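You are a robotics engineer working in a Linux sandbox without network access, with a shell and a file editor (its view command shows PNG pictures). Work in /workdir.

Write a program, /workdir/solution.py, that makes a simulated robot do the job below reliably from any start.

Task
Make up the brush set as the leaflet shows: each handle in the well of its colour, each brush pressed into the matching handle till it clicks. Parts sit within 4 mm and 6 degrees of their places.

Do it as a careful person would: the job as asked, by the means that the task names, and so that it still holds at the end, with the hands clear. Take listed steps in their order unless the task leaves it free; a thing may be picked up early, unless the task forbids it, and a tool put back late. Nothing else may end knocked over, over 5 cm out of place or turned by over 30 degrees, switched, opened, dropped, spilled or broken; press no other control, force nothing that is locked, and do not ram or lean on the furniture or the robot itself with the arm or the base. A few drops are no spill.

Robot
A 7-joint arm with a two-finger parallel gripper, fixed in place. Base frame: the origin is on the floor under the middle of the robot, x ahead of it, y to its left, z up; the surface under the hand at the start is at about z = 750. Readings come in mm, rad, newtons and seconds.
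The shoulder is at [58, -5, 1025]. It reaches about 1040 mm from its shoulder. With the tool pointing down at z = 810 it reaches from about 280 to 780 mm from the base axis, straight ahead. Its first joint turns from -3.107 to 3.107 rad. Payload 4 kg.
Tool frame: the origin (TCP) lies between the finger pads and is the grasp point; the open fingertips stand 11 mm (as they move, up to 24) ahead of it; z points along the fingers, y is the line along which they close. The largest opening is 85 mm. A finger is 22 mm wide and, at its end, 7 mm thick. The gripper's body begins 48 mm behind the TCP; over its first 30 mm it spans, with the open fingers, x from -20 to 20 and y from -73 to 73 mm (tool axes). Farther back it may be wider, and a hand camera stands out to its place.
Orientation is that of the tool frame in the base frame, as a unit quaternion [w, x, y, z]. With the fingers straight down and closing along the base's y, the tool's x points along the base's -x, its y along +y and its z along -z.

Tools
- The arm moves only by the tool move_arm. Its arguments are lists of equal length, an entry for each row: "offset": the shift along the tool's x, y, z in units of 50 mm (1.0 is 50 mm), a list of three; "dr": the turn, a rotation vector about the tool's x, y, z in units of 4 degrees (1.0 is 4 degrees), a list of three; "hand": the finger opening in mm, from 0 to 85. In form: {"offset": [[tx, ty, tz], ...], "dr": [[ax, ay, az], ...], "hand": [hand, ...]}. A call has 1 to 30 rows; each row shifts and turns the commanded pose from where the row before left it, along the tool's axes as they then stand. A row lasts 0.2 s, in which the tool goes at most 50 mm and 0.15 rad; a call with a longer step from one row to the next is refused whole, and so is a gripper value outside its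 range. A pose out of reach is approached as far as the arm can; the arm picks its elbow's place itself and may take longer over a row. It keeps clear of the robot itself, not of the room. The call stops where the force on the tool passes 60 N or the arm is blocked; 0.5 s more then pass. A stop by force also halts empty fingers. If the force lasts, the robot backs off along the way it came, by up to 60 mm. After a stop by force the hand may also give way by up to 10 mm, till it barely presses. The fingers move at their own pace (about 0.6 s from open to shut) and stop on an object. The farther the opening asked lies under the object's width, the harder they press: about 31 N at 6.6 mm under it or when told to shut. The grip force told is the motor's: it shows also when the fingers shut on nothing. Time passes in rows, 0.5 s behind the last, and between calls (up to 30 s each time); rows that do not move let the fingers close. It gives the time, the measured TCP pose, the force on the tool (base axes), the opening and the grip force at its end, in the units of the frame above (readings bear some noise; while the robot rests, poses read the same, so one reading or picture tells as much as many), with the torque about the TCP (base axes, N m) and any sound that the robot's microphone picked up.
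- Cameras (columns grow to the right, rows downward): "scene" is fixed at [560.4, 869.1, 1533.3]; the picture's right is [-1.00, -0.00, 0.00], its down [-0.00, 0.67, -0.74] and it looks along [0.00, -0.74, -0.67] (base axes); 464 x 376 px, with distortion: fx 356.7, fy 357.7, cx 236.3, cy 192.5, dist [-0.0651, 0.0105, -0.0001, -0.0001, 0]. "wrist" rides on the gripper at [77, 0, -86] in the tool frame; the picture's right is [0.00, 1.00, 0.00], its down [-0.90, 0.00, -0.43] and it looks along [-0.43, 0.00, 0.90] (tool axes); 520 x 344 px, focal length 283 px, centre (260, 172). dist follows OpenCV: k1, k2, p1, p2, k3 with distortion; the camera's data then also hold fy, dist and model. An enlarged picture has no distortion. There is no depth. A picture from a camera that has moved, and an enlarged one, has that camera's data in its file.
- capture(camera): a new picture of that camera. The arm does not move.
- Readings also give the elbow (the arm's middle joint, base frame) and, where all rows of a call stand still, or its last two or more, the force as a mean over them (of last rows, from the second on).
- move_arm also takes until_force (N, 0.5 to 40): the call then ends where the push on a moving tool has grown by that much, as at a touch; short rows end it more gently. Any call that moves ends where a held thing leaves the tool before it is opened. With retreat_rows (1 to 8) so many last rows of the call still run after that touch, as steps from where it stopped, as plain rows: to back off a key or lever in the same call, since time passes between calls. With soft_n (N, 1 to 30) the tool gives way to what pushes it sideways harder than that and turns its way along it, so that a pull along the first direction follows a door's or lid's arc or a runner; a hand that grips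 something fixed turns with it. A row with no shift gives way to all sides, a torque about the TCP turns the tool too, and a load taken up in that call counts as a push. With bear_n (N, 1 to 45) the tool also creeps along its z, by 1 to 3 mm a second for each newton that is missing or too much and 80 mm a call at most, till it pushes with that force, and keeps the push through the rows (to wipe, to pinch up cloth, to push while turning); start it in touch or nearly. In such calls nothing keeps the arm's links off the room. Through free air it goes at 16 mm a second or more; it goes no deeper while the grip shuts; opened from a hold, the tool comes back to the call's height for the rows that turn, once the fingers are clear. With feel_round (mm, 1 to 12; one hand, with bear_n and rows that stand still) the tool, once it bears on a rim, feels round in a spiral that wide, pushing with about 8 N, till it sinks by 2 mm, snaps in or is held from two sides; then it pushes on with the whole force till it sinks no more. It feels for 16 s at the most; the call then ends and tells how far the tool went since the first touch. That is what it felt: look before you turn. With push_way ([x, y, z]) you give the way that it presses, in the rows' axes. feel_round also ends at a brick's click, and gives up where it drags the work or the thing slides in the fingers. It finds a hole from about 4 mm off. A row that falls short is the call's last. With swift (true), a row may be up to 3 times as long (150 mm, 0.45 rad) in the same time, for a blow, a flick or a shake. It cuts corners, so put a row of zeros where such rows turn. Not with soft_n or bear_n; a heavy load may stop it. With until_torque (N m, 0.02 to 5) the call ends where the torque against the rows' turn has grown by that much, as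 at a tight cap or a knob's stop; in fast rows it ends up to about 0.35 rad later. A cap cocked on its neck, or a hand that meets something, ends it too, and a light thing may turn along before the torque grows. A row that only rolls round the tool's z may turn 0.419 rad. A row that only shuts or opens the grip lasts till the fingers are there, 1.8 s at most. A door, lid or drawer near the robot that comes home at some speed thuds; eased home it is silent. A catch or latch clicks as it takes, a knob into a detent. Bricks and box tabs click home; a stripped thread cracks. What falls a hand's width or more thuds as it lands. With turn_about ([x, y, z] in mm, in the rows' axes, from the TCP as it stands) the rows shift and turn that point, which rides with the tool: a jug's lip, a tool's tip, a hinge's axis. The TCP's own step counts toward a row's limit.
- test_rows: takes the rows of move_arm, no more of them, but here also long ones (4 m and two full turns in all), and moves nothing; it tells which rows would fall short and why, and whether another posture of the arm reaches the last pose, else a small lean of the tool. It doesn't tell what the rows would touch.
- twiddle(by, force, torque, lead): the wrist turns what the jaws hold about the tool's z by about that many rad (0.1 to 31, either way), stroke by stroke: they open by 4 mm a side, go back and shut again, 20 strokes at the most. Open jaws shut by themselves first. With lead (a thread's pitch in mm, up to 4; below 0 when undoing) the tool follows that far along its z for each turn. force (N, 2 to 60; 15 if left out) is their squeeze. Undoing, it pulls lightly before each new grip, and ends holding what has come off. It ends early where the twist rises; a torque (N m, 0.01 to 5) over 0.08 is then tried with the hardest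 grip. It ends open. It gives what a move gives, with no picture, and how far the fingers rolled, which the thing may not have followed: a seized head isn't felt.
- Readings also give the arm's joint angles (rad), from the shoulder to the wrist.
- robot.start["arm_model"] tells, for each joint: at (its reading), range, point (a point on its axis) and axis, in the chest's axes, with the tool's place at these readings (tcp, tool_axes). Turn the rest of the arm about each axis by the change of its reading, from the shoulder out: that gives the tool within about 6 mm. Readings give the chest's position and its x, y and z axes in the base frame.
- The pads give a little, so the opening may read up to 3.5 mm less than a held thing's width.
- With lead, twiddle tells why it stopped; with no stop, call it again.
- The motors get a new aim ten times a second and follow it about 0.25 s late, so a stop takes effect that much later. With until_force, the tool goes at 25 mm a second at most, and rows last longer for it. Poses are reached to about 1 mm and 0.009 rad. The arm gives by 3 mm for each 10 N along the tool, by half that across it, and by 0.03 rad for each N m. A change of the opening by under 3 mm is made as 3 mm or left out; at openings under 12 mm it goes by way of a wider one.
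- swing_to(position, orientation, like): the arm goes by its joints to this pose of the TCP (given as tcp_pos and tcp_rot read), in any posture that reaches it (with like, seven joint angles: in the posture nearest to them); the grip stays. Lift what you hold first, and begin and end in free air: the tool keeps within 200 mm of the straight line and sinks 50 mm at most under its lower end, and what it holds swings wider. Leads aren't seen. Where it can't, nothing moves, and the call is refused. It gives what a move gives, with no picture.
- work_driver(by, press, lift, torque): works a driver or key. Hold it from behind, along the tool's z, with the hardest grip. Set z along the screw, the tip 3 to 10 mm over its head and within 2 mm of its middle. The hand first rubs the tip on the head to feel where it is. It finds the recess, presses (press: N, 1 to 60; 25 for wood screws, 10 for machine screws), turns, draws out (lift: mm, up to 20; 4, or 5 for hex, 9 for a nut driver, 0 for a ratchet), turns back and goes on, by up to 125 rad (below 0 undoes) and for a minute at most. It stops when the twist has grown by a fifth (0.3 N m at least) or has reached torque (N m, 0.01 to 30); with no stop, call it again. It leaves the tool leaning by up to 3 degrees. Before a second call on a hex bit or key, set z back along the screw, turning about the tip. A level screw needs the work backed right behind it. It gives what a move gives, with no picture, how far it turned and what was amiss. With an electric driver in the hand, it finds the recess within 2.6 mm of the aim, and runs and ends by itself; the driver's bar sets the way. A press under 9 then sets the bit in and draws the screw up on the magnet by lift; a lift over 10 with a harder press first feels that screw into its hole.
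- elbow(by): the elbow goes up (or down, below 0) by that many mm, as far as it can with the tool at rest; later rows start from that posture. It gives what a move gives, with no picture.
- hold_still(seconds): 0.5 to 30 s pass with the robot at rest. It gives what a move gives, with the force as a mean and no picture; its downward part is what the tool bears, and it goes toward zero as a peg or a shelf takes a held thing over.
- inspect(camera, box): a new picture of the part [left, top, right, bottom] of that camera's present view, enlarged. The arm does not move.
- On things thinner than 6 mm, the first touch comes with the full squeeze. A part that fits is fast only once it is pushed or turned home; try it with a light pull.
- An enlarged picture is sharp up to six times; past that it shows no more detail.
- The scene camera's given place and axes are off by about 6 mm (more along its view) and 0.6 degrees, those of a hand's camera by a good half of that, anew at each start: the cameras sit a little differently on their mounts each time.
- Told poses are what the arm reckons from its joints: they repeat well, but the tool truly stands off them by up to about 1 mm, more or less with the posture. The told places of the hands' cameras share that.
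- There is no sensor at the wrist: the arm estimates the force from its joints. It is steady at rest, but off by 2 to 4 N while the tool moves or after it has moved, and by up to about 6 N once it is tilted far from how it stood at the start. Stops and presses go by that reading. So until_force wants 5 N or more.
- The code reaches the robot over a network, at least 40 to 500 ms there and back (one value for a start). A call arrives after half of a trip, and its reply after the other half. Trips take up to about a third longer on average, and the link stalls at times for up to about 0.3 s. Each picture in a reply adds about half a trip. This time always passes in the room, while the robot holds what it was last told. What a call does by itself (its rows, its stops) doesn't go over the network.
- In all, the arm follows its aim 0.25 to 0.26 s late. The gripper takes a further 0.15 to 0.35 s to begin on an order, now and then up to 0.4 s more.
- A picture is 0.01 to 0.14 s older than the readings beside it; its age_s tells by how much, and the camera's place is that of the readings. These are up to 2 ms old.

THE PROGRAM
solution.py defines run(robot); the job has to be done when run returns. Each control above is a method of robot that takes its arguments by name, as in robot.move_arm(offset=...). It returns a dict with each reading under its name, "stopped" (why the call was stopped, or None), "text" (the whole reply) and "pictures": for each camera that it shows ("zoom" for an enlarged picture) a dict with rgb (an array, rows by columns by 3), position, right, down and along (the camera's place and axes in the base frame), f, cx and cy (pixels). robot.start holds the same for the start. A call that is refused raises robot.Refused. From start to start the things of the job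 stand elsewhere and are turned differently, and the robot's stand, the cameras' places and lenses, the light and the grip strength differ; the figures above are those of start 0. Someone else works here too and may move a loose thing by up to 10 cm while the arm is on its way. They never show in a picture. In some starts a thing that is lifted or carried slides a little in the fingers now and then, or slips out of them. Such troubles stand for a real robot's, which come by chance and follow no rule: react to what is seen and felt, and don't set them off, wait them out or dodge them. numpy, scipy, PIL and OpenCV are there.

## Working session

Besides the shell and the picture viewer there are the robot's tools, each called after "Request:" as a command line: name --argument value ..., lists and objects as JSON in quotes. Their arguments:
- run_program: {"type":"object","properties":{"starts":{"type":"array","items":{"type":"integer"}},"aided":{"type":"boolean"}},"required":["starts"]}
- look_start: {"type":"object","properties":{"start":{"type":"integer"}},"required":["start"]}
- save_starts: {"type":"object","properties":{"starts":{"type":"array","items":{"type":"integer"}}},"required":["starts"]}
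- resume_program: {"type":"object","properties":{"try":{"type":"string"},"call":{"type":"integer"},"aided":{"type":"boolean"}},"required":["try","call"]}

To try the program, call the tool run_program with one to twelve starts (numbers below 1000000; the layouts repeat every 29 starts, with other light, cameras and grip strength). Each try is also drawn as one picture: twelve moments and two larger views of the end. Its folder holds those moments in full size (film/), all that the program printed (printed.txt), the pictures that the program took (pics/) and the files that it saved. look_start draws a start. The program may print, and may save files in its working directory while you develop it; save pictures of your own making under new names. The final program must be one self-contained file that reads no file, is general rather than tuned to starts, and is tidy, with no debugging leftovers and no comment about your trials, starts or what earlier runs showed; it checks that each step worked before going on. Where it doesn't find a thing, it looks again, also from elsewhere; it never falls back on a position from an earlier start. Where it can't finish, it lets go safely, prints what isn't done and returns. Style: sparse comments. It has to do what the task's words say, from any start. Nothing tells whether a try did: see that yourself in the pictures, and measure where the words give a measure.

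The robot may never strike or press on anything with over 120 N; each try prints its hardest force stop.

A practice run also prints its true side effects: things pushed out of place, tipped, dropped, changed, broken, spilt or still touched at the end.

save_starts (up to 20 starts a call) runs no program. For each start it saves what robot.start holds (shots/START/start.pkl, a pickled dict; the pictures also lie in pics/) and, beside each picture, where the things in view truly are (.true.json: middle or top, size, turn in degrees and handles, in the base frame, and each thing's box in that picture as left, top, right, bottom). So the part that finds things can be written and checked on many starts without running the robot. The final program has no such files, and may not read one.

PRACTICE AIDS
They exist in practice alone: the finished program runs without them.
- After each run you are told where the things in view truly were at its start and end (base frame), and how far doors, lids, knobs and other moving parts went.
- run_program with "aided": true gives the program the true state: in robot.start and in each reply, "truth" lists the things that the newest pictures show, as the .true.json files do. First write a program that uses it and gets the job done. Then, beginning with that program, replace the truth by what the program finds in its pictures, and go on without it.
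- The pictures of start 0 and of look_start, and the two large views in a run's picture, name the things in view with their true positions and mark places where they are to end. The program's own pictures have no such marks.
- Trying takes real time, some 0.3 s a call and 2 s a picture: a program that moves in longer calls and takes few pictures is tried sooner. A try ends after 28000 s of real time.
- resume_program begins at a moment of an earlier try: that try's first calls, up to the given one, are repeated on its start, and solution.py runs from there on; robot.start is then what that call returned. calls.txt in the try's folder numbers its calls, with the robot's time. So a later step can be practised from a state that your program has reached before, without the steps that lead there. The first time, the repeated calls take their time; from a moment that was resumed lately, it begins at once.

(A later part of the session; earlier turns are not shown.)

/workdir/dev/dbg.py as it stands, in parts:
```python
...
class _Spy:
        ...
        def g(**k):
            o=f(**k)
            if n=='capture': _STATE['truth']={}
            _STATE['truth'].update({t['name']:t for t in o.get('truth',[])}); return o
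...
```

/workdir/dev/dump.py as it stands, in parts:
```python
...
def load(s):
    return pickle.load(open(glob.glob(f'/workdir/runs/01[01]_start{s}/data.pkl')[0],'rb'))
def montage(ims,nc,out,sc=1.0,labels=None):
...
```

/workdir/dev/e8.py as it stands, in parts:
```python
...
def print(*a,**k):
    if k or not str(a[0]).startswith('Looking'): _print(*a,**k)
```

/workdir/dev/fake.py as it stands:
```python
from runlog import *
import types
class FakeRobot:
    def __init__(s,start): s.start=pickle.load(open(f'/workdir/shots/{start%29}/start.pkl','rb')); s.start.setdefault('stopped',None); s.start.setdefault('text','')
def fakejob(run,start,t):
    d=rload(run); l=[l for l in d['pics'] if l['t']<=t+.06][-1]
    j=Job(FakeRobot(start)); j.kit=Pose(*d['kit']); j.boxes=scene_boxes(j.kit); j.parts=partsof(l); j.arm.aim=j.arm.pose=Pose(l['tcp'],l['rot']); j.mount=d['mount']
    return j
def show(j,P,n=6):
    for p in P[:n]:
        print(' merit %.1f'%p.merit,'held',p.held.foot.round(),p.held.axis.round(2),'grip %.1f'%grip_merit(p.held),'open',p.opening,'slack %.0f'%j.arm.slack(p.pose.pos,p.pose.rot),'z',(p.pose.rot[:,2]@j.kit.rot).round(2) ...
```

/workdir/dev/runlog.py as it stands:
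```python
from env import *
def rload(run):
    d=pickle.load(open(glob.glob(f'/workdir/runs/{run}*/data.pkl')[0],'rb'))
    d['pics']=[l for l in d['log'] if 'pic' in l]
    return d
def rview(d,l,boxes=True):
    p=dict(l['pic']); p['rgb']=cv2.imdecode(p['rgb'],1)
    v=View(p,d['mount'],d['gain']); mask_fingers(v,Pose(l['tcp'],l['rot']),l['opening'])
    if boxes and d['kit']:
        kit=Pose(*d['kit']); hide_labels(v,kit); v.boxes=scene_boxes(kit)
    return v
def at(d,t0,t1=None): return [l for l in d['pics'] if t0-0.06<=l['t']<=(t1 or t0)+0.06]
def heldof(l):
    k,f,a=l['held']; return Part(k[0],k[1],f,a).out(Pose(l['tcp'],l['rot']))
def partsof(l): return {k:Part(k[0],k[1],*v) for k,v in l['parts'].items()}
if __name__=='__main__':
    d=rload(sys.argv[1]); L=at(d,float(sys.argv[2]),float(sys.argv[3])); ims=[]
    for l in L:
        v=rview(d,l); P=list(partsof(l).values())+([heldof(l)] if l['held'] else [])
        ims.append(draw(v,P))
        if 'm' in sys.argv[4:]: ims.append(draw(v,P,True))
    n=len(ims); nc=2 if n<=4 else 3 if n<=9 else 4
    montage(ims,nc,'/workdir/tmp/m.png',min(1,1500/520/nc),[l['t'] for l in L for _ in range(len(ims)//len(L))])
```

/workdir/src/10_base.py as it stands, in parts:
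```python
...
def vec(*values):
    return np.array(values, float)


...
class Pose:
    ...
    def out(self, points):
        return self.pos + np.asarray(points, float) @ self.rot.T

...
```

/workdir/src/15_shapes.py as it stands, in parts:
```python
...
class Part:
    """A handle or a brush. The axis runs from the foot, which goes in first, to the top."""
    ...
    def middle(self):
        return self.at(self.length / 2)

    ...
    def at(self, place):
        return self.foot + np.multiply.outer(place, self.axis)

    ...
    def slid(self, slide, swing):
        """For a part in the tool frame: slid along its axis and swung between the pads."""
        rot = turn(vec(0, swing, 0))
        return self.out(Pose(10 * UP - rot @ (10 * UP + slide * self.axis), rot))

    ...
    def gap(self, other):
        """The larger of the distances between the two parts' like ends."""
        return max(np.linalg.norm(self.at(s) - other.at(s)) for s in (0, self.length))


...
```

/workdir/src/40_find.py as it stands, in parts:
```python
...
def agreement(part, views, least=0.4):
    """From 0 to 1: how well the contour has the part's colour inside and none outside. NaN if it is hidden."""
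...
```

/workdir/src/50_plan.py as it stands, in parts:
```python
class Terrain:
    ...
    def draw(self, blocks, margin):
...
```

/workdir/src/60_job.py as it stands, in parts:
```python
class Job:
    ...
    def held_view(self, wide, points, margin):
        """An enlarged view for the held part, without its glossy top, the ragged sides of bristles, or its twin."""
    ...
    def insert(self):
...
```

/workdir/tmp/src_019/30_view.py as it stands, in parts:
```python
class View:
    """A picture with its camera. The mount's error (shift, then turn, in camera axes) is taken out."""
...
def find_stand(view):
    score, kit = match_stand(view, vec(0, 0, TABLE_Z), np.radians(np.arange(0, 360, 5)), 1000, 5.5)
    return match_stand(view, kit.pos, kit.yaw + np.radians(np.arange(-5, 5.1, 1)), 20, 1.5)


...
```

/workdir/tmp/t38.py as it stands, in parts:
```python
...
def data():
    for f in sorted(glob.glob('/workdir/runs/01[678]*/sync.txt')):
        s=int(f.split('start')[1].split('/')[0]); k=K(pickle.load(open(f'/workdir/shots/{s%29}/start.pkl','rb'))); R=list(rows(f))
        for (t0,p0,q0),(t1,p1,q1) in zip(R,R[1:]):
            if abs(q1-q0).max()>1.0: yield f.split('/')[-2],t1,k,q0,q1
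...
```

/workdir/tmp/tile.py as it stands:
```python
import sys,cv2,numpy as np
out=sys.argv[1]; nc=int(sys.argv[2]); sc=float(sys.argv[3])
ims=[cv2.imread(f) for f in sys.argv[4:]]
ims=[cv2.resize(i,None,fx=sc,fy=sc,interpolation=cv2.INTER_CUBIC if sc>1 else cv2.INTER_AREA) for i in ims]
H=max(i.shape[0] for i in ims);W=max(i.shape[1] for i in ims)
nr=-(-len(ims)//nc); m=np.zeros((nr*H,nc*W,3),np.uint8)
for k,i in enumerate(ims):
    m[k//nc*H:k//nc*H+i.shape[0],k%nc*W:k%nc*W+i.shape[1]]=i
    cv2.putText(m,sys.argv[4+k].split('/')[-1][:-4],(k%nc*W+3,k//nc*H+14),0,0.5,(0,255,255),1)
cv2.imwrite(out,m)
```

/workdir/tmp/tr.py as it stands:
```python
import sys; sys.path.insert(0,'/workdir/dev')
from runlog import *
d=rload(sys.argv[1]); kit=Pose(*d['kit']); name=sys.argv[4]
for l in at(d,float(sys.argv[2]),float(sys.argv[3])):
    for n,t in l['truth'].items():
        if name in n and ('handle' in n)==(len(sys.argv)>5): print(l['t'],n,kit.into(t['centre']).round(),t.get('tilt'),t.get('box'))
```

```bash
cd /workdir && python3 tmp/tile.py tmp/m.png 3 1 runs/020_start72/pics/*.png
```

```text
(no output)
```

View /workdir/tmp/m.png

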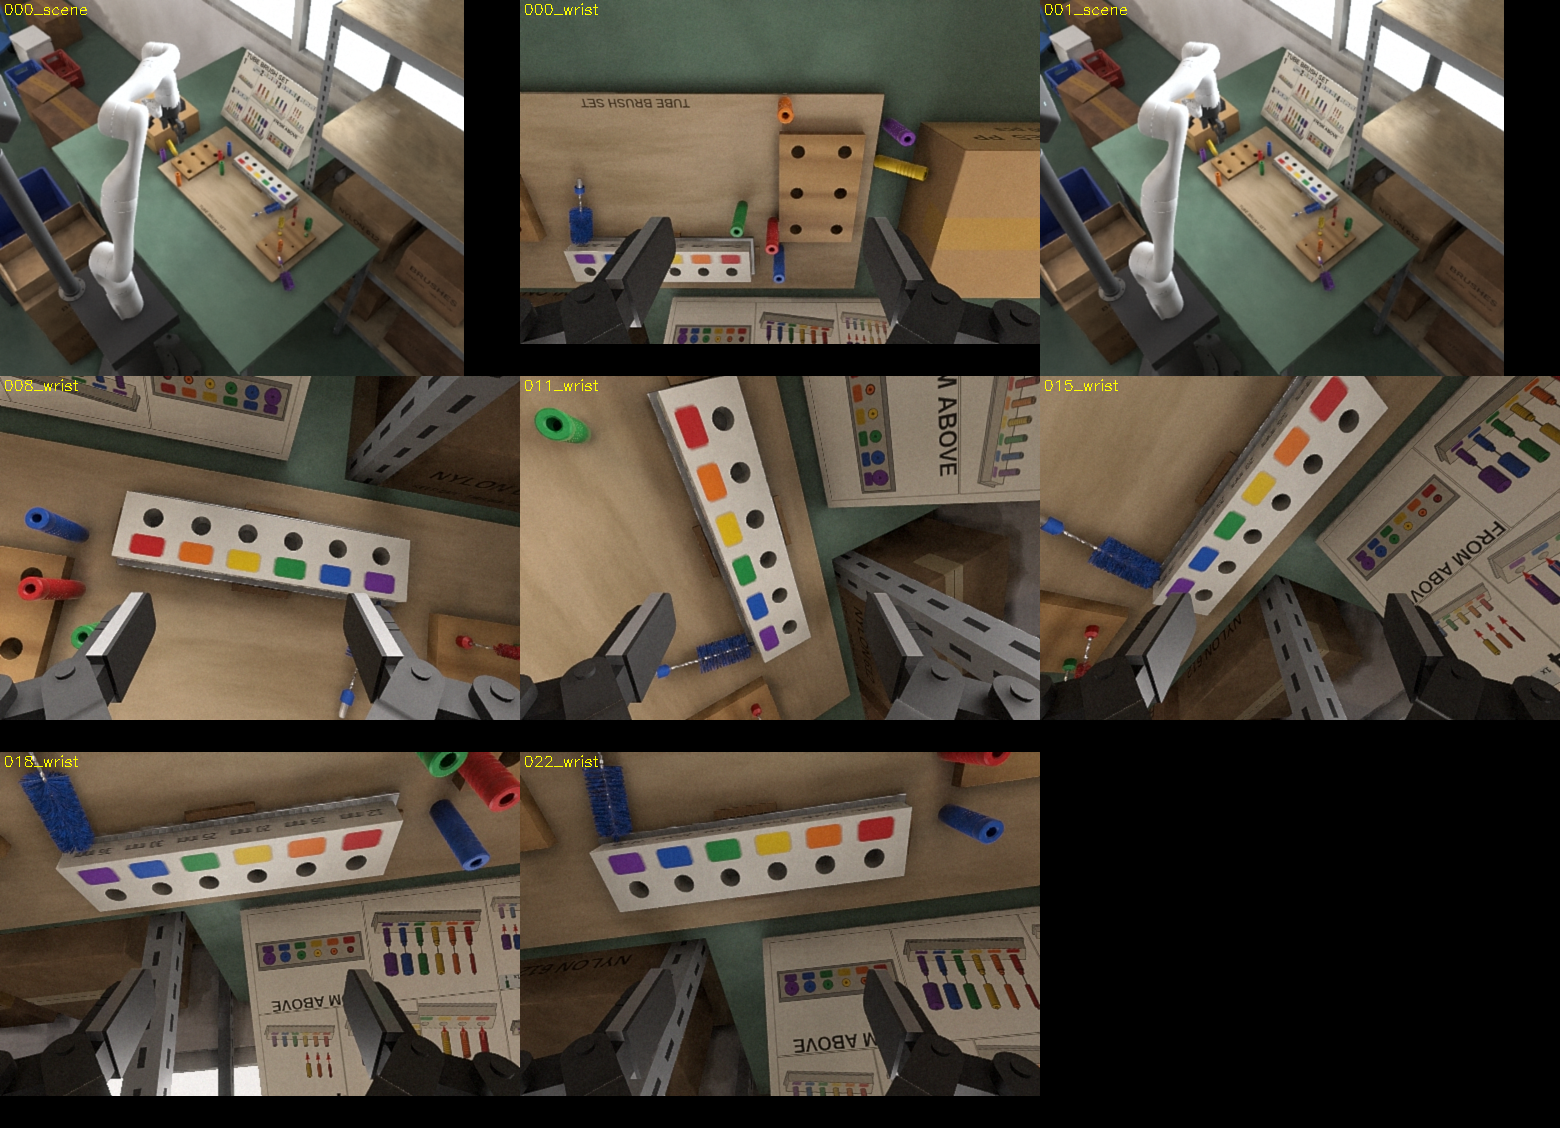

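```bash
cd /workdir && cat > tmp/t41.py <<'E'
import sys,json; sys.path.insert(0,'/workdir/dev')
from runlog import *
from PIL import Image
def pic(f):
    p=json.load(open(f[:-3]+'json')); p=p.get('camera',p) if isinstance(p.get('camera'),dict) else p; p['rgb']=np.array(Image.open(f).convert('RGB')); return p
print(open('runs/020_start72/pics/001_scene.json').read()[:600])
for r in sorted(glob.glob('runs/0[12][0678]_*')):
    if not glob.glob(r+'/data.pkl') or int(r[5:8])<16: continue
    d=pickle.load(open(r+'/data.pkl','rb')); true=vec(730,80,750) if r.endswith('020_start72') else d['kit'][0]
    try: sc,kit=find_stand(View(pic(r+'/pics/001_scene.png')))
    except KeyError as e: print(e); break
    print(r[5:],round(sc,2),(kit.pos-true)[:2].round(),round(np.degrees(kit.yaw),1),end=' | ')
E
python3 tmp/t41.py
```

```text
{"position": [-95.1, -741.6, 2194.5], "right": [0.7634, -0.6459, 0.0], "down": [-0.5054, -0.5974, -0.6227], "along": [0.4022, 0.4753, -0.7825], "f": 482.3, "cx": 236.3, "cy": 192.5, "fy": 483.6, "dist": [-0.0651, 0.0105, -0.0001, -0.0001, 0], "model": "radial", "age_s": 0.018}
016_start1 0.91 [ 4. -6.] 0.0 | 016_start10 0.86 [ 5. -5.] 1.0 | 016_start11 0.88 [-2.  8.] 0.0 | 016_start15 0.89 [-1.  7.] 0.0 | 016_start22 0.88 [-13.  11.] 0.0 | 016_start24 0.87 [ -2. -17.] 1.0 | 016_start3 0.86 [-1.  5.] 0.0 | 016_start4 0.85 [-2. -1.] -1.0 | 016_start47 0.85 [  6. -22.] 0.0 | 016_start5 0.9 [9. 0.] 1.0 | 016_start8 0.91 [2. 4.] 0.0 | 016_start9 0.9 [4. 1.] 0.0 | 017_start10 0.86 [ 5. -5.] 1.0 | 017_start11 0.88 [-2.  8.] 0.0 | 017_start27 0.91 [ 18. -13.] 0.0 | 017_start3 0.86 [-1.  5.] 0.0 | 017_start30 0.86 [-17.   9.] 0.0 | 017_start35 0.9 [ 4. -9.] -90.0 | 017_start41 0.89 [-9. -8.] 0.0 | 017_start42 0.88 [  0. -16.] 0.0 | 017_start43 0.89 [13. -4.]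 -1.0 | 017_start49 0.89 [  3. -19.] 0.0 | 017_start57 0.89 [-0. -0.] 0.0 | 017_start8 0.91 [2. 4.] 0.0 | 018_start31 0.83 [-22.   2.] -1.0 | 018_start33 0.88 [-0. -9.] -1.0 | 018_start34 0.86 [-1.  7.] 0.0 | 018_start36 0.89 [26.  2.] 0.0 | 018_start37 0.9 [ 4. -7.] 0.0 | 018_start38 0.89 [2. 4.] 0.0 | 018_start44 0.85 [-14. -20.] 1.0 | 018_start45 0.9 [ 15. -12.] 0.0 | 018_start54 0.9 [ 21. -10.] -90.0 | 018_start71 0.88 [ 4. -3.] 0.0 | 020_start100 0.88 [-3. -1.] 0.0 | 020_start58 0.87 [-11.  -7.] 0.0 | 020_start64 0.9 [ -1. -14.] -90.0 | 020_start65 0.89 [-2.  5.] 0.0 | 020_start66 0.88 [-21.  -8.] -1.0 | 020_start68 0.81 [13.  2.] 0.0 | 020_start72 0.89 [29. 18.] 0.0 | 020_start74 0.72 [-15.  -8.] 1.0 | 020_start77 0.88 [ -3. -12.] 1.0 | 020_start78 0.85 [-6. -3.] 0.0 | 020_start83 0.89 [7. 6.] -90.0 | 020_start84 0.88 [-9. 14.] 0.0 | 
```

```bash
cd /workdir && sed -n 2,24p runs/020_start65/log.txt | cut -c1-330; grep -h -m3 "plan" runs/01[3467]_start7/log.txt runs/018_start36/log.txt | cut -c1-120; awk '$1>105 && $1<122 || $1>195 && $1<209' runs/020_start65/sync.txt | cut -c1-130; python3 dev/runlog.py 020_start65 100 206
```

```text
  70.3 survey 11 [('red handle', [-349.0, 168.0, 9.0], [1.0, 0.0, 0.0]), ('green handle', [-130.0, 76.0, 12.0], [-0.0, -0.0, 1.0]), ('purple handle', [-267.0, 251.0, 12.0], [-0.0, -0.0, 1.0]), ('yellow brush', [-129.0, -217.0, 15.0], [-0.0, -0.0, 1.0]), ('blue brush', [-232.0, 128.0, 20.0], [-0.9, -0.5, -0.0]), ('yellow handle',
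  98.1 examine red handle 0.95 1.62 err [-0.8 -0.5 -0.5] tilt 90/90
 111.1 examine red handle 0.95 1.31 err [ 0.4 -0.9 -0.4] tilt 90/90
 116.4 plan red handle 0.7 [43.  0. 49.] [-0.87  0.   -0.5 ] 33.0 body
 120.7 TROUBLE the fingers missed the red handle
 162.8 survey 11 [('green handle', [-130.0, 76.0, 12.0], [-0.0, 0.0, 1.0]), ('purple handle', [-268.0, 251.0, 12.0], [0.0, -0.0, 1.0]), ('yellow brush', [-129.0, -217.0, 15.0], [-0.0, -0.0, 1.0]), ('purple brush', [-281.0, -218.0, 19.0], [-0.5, 0.9, -0.0]), ('yellow handle', [-152.0, 150.0, 12.0], [-0.0, -0.0, 1.0]), ('blue brus
 186.7 examine red handle 0.95 0.76 err [-0.2 -0.1 -0.3] tilt 90/90
 195.2 examine red handle 0.94 0.14 err [-0.1 -0.  -0.3] tilt 90/90
 200.1 plan red handle 4.1 [-57.   0.  19.] [ 1.  0. -0.] 33.0 body
 207.5   reply stopped in row 4: the held thing left the tool; the commanded pose is now the measured one [] [323. 217. 798.] [ 1.   0.  -1.6]
 207.5 TROUBLE the red handle did not come away
 245.9 survey 11 [('green handle', [-130.0, 76.0, 12.0], [-0.0, -0.0, 1.0]), ('yellow handle', [-152.0, 150.0, 12.0], [-0.0, -0.0, 1.0]), ('purple handle', [-268.0, 251.0, 12.0], [-0.0, -0.0, 1.0]), ('blue brush', [-232.0, 128.0, 20.0], [-0.9, -0.5, -0.0]), ('yellow brush', [-129.0, -217.0, 15.0], [-0.0, -0.0, 1.0]), ('orange br
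 271.2 examine red handle 0.95 0.32 err [ 0.3 -0.6 -0.3] tilt 90/90
 275.4 plan red handle -13.9 [54.  0. 43.] [-0.94  0.   -0.34] 33.0 body
 281.0 no way [610. 184. 870.] 40.03
 290.8 held 0.84 [ 0.6 -0.8  2.7] 0.81 0.83 err [ 3.3  1.  -2.1] tilt 2/1
 295.1 aligned [-0.  -0.5  4.8] [ 0.002 -0.001  1.   ]
 297.9 pushed 27.0 [ 0.2  0.  -1.6] False
 302.2 confirm red handle 0.87 [-0.3 -0.2 -1.1] [0.014 0.005 1.   ] err [-0.2  0.6 -1.4] tilt 1/0
 311.3 examine orange handle 0.95 1.56 err [-0.6 -0.6 -0.4] tilt 0/0
 315.3 plan orange handle 5.9 [28.  0. 60.] [-0.5   0.   -0.87] 33.0 body
 328.5 held 0.89 [ 0.2 -0.1  1.5] 0.93 0.94 err [ 0.1  0.  -1.7] tilt 1/0
 330.9 aligned [ 0.1 -0.   4.6] [-0.002 -0.     1.   ]
  86.1 plan red handle 0.9 [43.  0. 49.] [-0.87  0.   -0.5 ] 34.0
 125.2 plan orange handle 5.9 [28.  0. 60.] [-0.5   0.   -0.87] 34.0
 168.8 plan yellow handle 5.9 [28.  0. 60.] [-0.5   0.   -0.87] 34.0
 111.5 plan red handle 4.2 [-57.   0.  19.] [ 1.  0. -0.] 33.0 body
 196.2 plan red handle 4.2 [-57.   0.  19.] [ 1.  0. -0.] 33.0 body
 274.4 plan red handle 1.8 [38.  0. 57.] [-0.77  0.   -0.64] 33.0 body
 106.3 [405. 300. 849.] [ 0.  -1.1  0.1] [-0.004  0.001 -0.   ] [ 0.66  0.52 -0.24  1.94  0.55  0.6  -0.46] 
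 108.7 [387. 317. 849.] [ 0.6 -0.3  0.3] [0.001 0.002 0.001] [ 1.37  0.53  0.41  2.13  0.78  0.34 -1.76] 
 111.1 [387. 247. 849.] [ 1.1 -1.  -0.1] [0.001 0.002 0.003] [ 1.44  0.49  0.64  2.32  0.94  0.14 -1.81] 
 114.6 [387. 247. 849.] [ 1.1 -0.9 -0.1] [0.001 0.002 0.003] [ 1.44  0.49  0.64  2.32  0.94  0.14 -1.81] 
 116.4 [389. 247. 813.] [ 0.6 -0.9 -0.1] [0.001 0.003 0.001] [ 1.53  0.67  0.81  2.35  0.94 -0.07 -1.87] 
 117.4 [388. 248. 813.] [ 0.6 -0.7 -0.4] [0.001 0.003 0.001] [ 1.53  0.67  0.81  2.35  0.94 -0.07 -1.87] 
 119.3 [388. 248. 779.] [ 0.6 -0.8 -0.3] [0.001 0.001 0.001] [ 1.57  0.82  0.88  2.36  0.85 -0.23 -1.84] 
 120.7 [388. 248. 779.] [ 0.7 -0.8 -0.3] [0.001 0.001 0.003] [ 1.57  0.82  0.88  2.36  0.85 -0.23 -1.84] 
 121.9 [388. 248. 779.] [ 0.7 -0.8 -0.3] [0.001 0.001 0.003] [ 1.57  0.82  0.88  2.36  0.85 -0.23 -1.84] 
 195.2 [324. 217. 848.] [ 1.6 -1.4  0.2] [-0.     0.003  0.004] [-0.1   0.73 -1.17  2.11  0.87  0.92  1.84] 
 198.2 [324. 217. 848.] [ 1.6 -1.2  0.2] [-0.     0.003  0.004] [-0.1   0.73 -1.17  2.1   0.87  0.92  1.84] 
 200.1 [324. 217. 810.] [ 0.7 -1.6  0.3] [-0.     0.005  0.005] [-0.04  0.78 -1.07  2.14  0.98  0.84  1.76] 
 201.1 [323. 219. 810.] [ 1.1 -1.8  0.1] [-0.     0.005  0.005] [-0.03  0.78 -1.07  2.14  0.98  0.84  1.75] 
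 202.0 [323. 219. 810.] [ 1.9 -1.7  0.2] [-0.     0.003  0.005] [-0.03  0.78 -1.07  2.14  0.98  0.84  1.75] 
 203.0 [322. 219. 810.] [ 1.2 -1.   0.2] [-0.     0.003  0.005] [-0.03  0.78 -1.07  2.15  0.98  0.84  1.75] 
 205.0 [322. 219. 778.] [ 0.8 -1.7 -0.6] [-0.     0.005  0.005] [ 0.03  0.84 -0.97  2.17  1.09  0.76  1.66] 
 206.1 [322. 219. 778.] [ 1.2 -1.5 -0.5] [-0.     0.005  0.005] [ 0.03  0.84 -0.97  2.17  1.09  0.76  1.66] 
 207.5 [322. 219. 798.] [ 1.4 -1.4  0.2] [-0.     0.003  0.005] [-0.    0.8  -1.03  2.16  1.02  0.8   1.72] stopped in row 4: th
 208.7 [323. 217. 798.] [0. 0. 0.] [ 0. -0.  0.] [-0.    0.8  -1.03  2.16  1.02  0.8   1.72] 
```

```bash
cd /workdir && python3 tmp/tr.py 020_start65 95 275 red h | awk '{k=$5$6$7$8$9; if(k!=p)print; p=k}'; grep -h "examine red handle\|TROUBLE" runs/01[34]_start7/log.txt | cut -c1-100; python3 - <<'E'
import sys; sys.path.insert(0,'/workdir/dev')
from fake import *
for t in (111.1,195.2,271.2):
    j=fakejob('020_start65',65,t+12 if 0 else t); d=rload('020_start65')
    p=j.parts[False,0]; print(t,p.middle.round(),p.axis.round(2))
    for pl in (j.direct_plans,j.parking_plans): show(j,pl(p,-np.inf),2)
E
python3 dev/runlog.py 020_start65 195 272
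```

```text
95.7 red brush handle [-315.  168.    9.] 90 None
131.6 red brush handle [-385.  143.    9.] 90 None
214.9 red brush handle [-384.  144.    9.] 90 None
  81.3 examine red handle 0.95 0.92 err [ 0.2 -0.7 -0. ] tilt 90/90
111.1 [414. 247. 758.] [-1. -0.  0.]
 merit 0.7 held [43.  0. 49.] [-0.87  0.   -0.5 ] grip 2.8 open 33.0 slack 40 z [ 0.5   0.   -0.87] y [ 0. -1. -0.]
 merit 0.6 held [49.  0. 52.] [-0.87  0.   -0.5 ] grip 2.8 open 33.0 slack 36 z [ 0.5   0.   -0.87] y [ 0. -1. -0.]
 merit 4.1 held [57.  0. 19.] [-1.  0. -0.] grip 4.2 open 33.0 slack 155 z [-0. -0. -1.] y [ 0. -1. -0.]
 merit 4.0 held [50.  0. 19.] [-1.  0. -0.] grip 4.2 open 33.0 slack 160 z [-0. -0. -1.] y [ 0. -1. -0.]
195.2 [345. 223. 759.] [-0.96 -0.27  0.  ]
 merit -9.7 held [54.  0. 43.] [-0.94  0.   -0.34] grip 2.4 open 27.0 slack 17 z [ 0.37 -0.06 -0.93] y [ 0.27 -0.95  0.17]
 merit -13.3 held [54.  0. 41.] [-0.94  0.   -0.34] grip 3.4 open 33.0 slack 17 z [ 0.37 -0.06 -0.93] y [ 0.27 -0.95  0.17]
 merit 4.1 held [-57.   0.  19.] [ 1.  0. -0.] grip 4.2 open 33.0 slack 83 z [-0. -0. -1.] y [-0.27  0.96  0.  ]
 merit 4.1 held [-50.   0.  19.] [ 1.  0. -0.] grip 4.2 open 33.0 slack 90 z [-0. -0. -1.] y [-0.27  0.96  0.  ]
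271.2 [346. 224. 759.] [-0.96 -0.29  0.  ]
 merit -14.0 held [54.  0. 43.] [-0.94  0.   -0.34] grip 2.4 open 33.0 slack 16 z [ 0.37 -0.06 -0.93] y [ 0.29 -0.94  0.17]
 merit -15.5 held [54.  0. 43.] [-0.94  0.   -0.34] grip 2.4 open 27.0 slack 16 z [ 0.37 -0.06 -0.93] y [ 0.29 -0.94  0.17]
 merit 4.1 held [57.  0. 19.] [-1.  0. -0.] grip 4.2 open 33.0 slack 85 z [-0. -0. -1.] y [ 0.29 -0.96 -0.  ]
 merit 4.0 held [50.  0. 19.] [-1.  0. -0.] grip 4.2 open 33.0 slack 91 z [-0. -0. -1.] y [ 0.29 -0.96 -0.  ]
```

```bash
cd /workdir && awk '$1>640 && $1<880' runs/020_start66/log.txt | cut -c1-200;  python3 dev/runlog.py 020_start66 720 759
```

```text
 652.0   reply stopped in row 12: the held thing left the tool; the commanded pose is now the measured one ['heard: thud'] [ 580. -112. 1001.] [-0.6 -0.2  0.1]
 652.0 TROUBLE stopped in row 12: the held thing left the tool; the commanded pose is now the measured one
 704.4 survey 11 [('purple brush', [-135.0, -53.0, 30.0], [-0.7, -0.7, -0.0]), ('yellow brush', [-130.0, -217.0, 14.0], [-0.0, -0.0, 1.0]), ('blue brush', [-220.0, -115.0, 19.0], [-1.0, 0.1, -0.0]), (
 726.0 examine orange brush 0.82 2.44 err [-0.2 -0.6  0.7] tilt 90/90
 731.7 plan orange brush 0.6 [66.  0. 46.] [-0.94  0.   -0.34] 31.0 body
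 758.3 held 0.12 [-26.8   6.7 -24.2] 0.4 0.33 err [-4.1 -5.9 32.5] tilt 9/1
 758.3 TROUBLE the orange brush does not show in the hand
 775.0   reply stopped in row 4: the force on the tool changed by as much as was asked; the commanded pose now lies on the row's line, as far along as the tool got [] [552.  96. 792.] [-1.7 -0.5  1.9]
 832.8 survey 11 [('orange brush', [-101.0, 32.0, 19.0], [-1.0, -0.2, 0.0]), ('purple brush', [-135.0, -53.0, 31.0], [-0.7, -0.7, -0.0]), ('blue brush', [-220.0, -115.0, 19.0], [-1.0, 0.2, -0.0]), ('y
 854.5 examine orange brush 0.86 0.56 err [-0.2 -0.6 -0.4] tilt 89/90
 860.7 plan orange brush 0.9 [66.  0. 46.] [-0.94  0.   -0.34] 31.0 body
```

View /workdir/tmp/m.png

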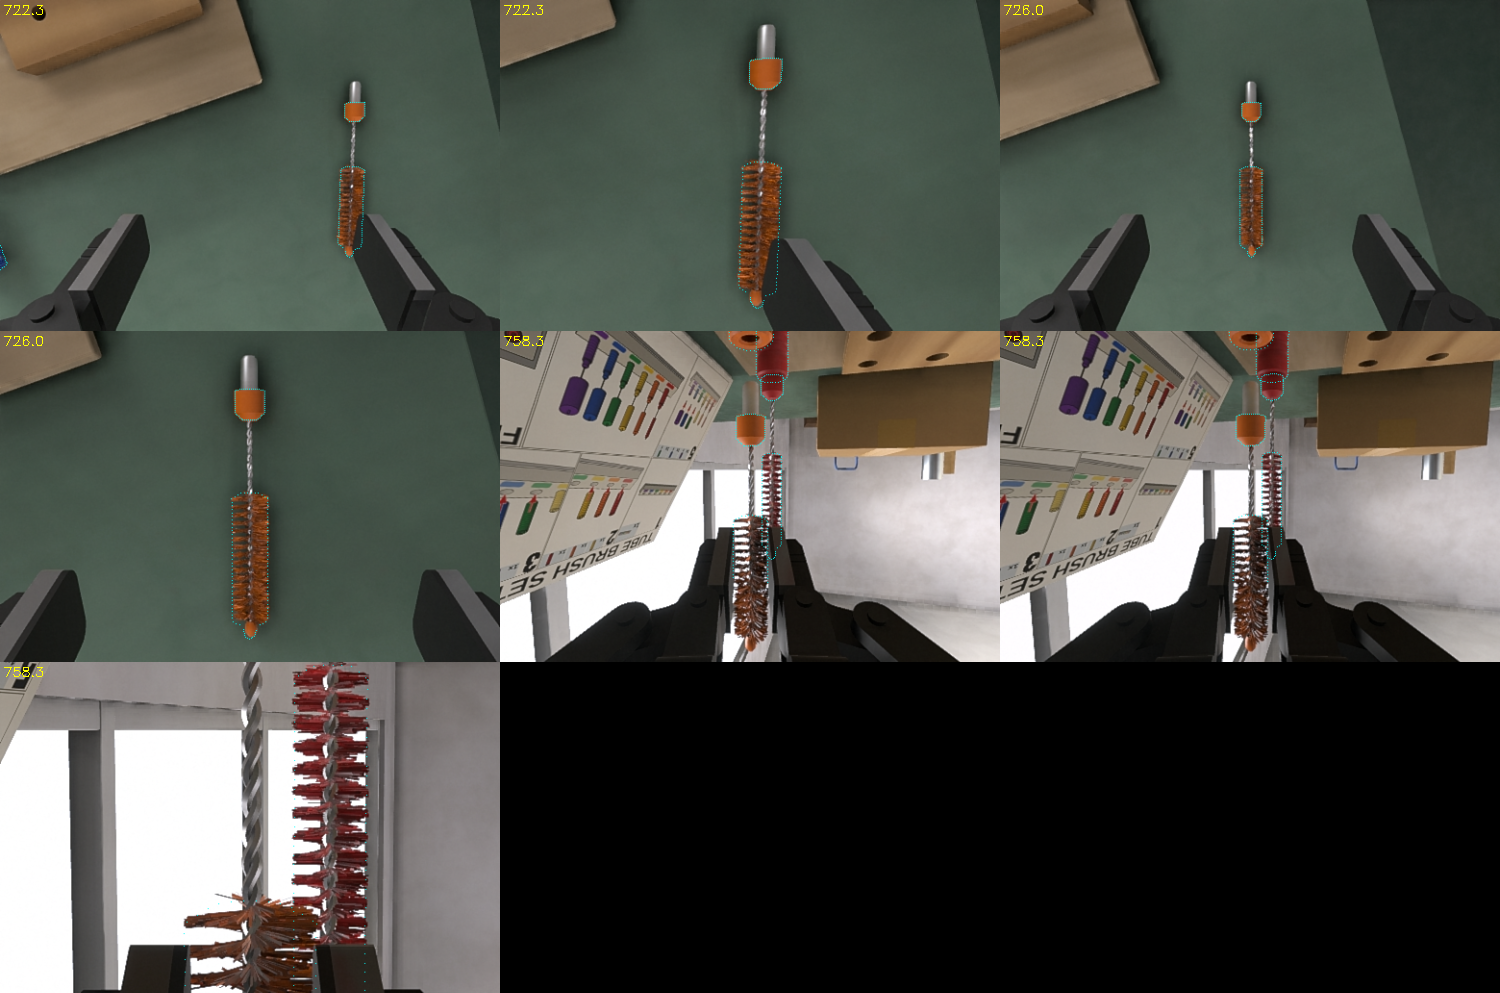

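```bash
cd /workdir && ls tmp/*.py | tr '\n' ' '; cat > tmp/t42.py <<'E'
import sys; sys.path.insert(0,'/workdir/dev')
from fake import *
run,s,t=sys.argv[1],int(sys.argv[2]),float(sys.argv[3])
j=fakejob(run,s,t); d=rload(run); L=at(d,t); l=L[0]
k,f,a=l['held']; j.held=Part(k[0],k[1],f,a); j.seated={(False,c) for c in range(6)}
j.zoom=lambda *a: rview(d,L[1])
part=j.held.out(j.arm.pose); v=j.held_view(None,None,0)
G=[j.held.slid(slide, swing).out(j.arm.pose) for slide, swing in product(range(-24, 25, 3), np.arange(-0.6, 0.61, 0.06))]
G.sort(key=lambda g: g.gap(part)/300-agreement(g,[v],0))
print(agreement(part,[v],0),[(round(g.gap(part)),round(agreement(g,[v],0),2)) for g in G[:6]])
montage([draw(v,[part,G[0]],k=1),draw(v,[part,G[0]],True)],2,'/workdir/tmp/m.png',1.5)
E
python3 tmp/t42.py 020_start66 66 758.3
```

```text
tmp/col.py tmp/col2.py tmp/colplot.py tmp/colplot2.py tmp/ed1.py tmp/g1.py tmp/ik.py tmp/keep.py tmp/mk_hov.py tmp/mont.py tmp/solution_014.py tmp/st1.py tmp/t1.py tmp/t10.py tmp/t11.py tmp/t12.py tmp/t13.py tmp/t14.py tmp/t15.py tmp/t16.py tmp/t17.py tmp/t18.py tmp/t19.py tmp/t2.py tmp/t3.py tmp/t30.py tmp/t31.py tmp/t32.py tmp/t33.py tmp/t34.py tmp/t35.py tmp/t36.py tmp/t37.py tmp/t38.py tmp/t39.py tmp/t4.py tmp/t40.py tmp/t41.py tmp/t5.py tmp/t6.py tmp/t7.py tmp/t8.py tmp/t9.py tmp/tile.py tmp/tr.py tmp/wb.py 0.4638304618509171 [(44, np.float64(0.64)), (5, np.float64(0.5)), (5, np.float64(0.48)), (0, np.float64(0.46)), (9, np.float64(0.47)), (22, np.float64(0.51))]
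```

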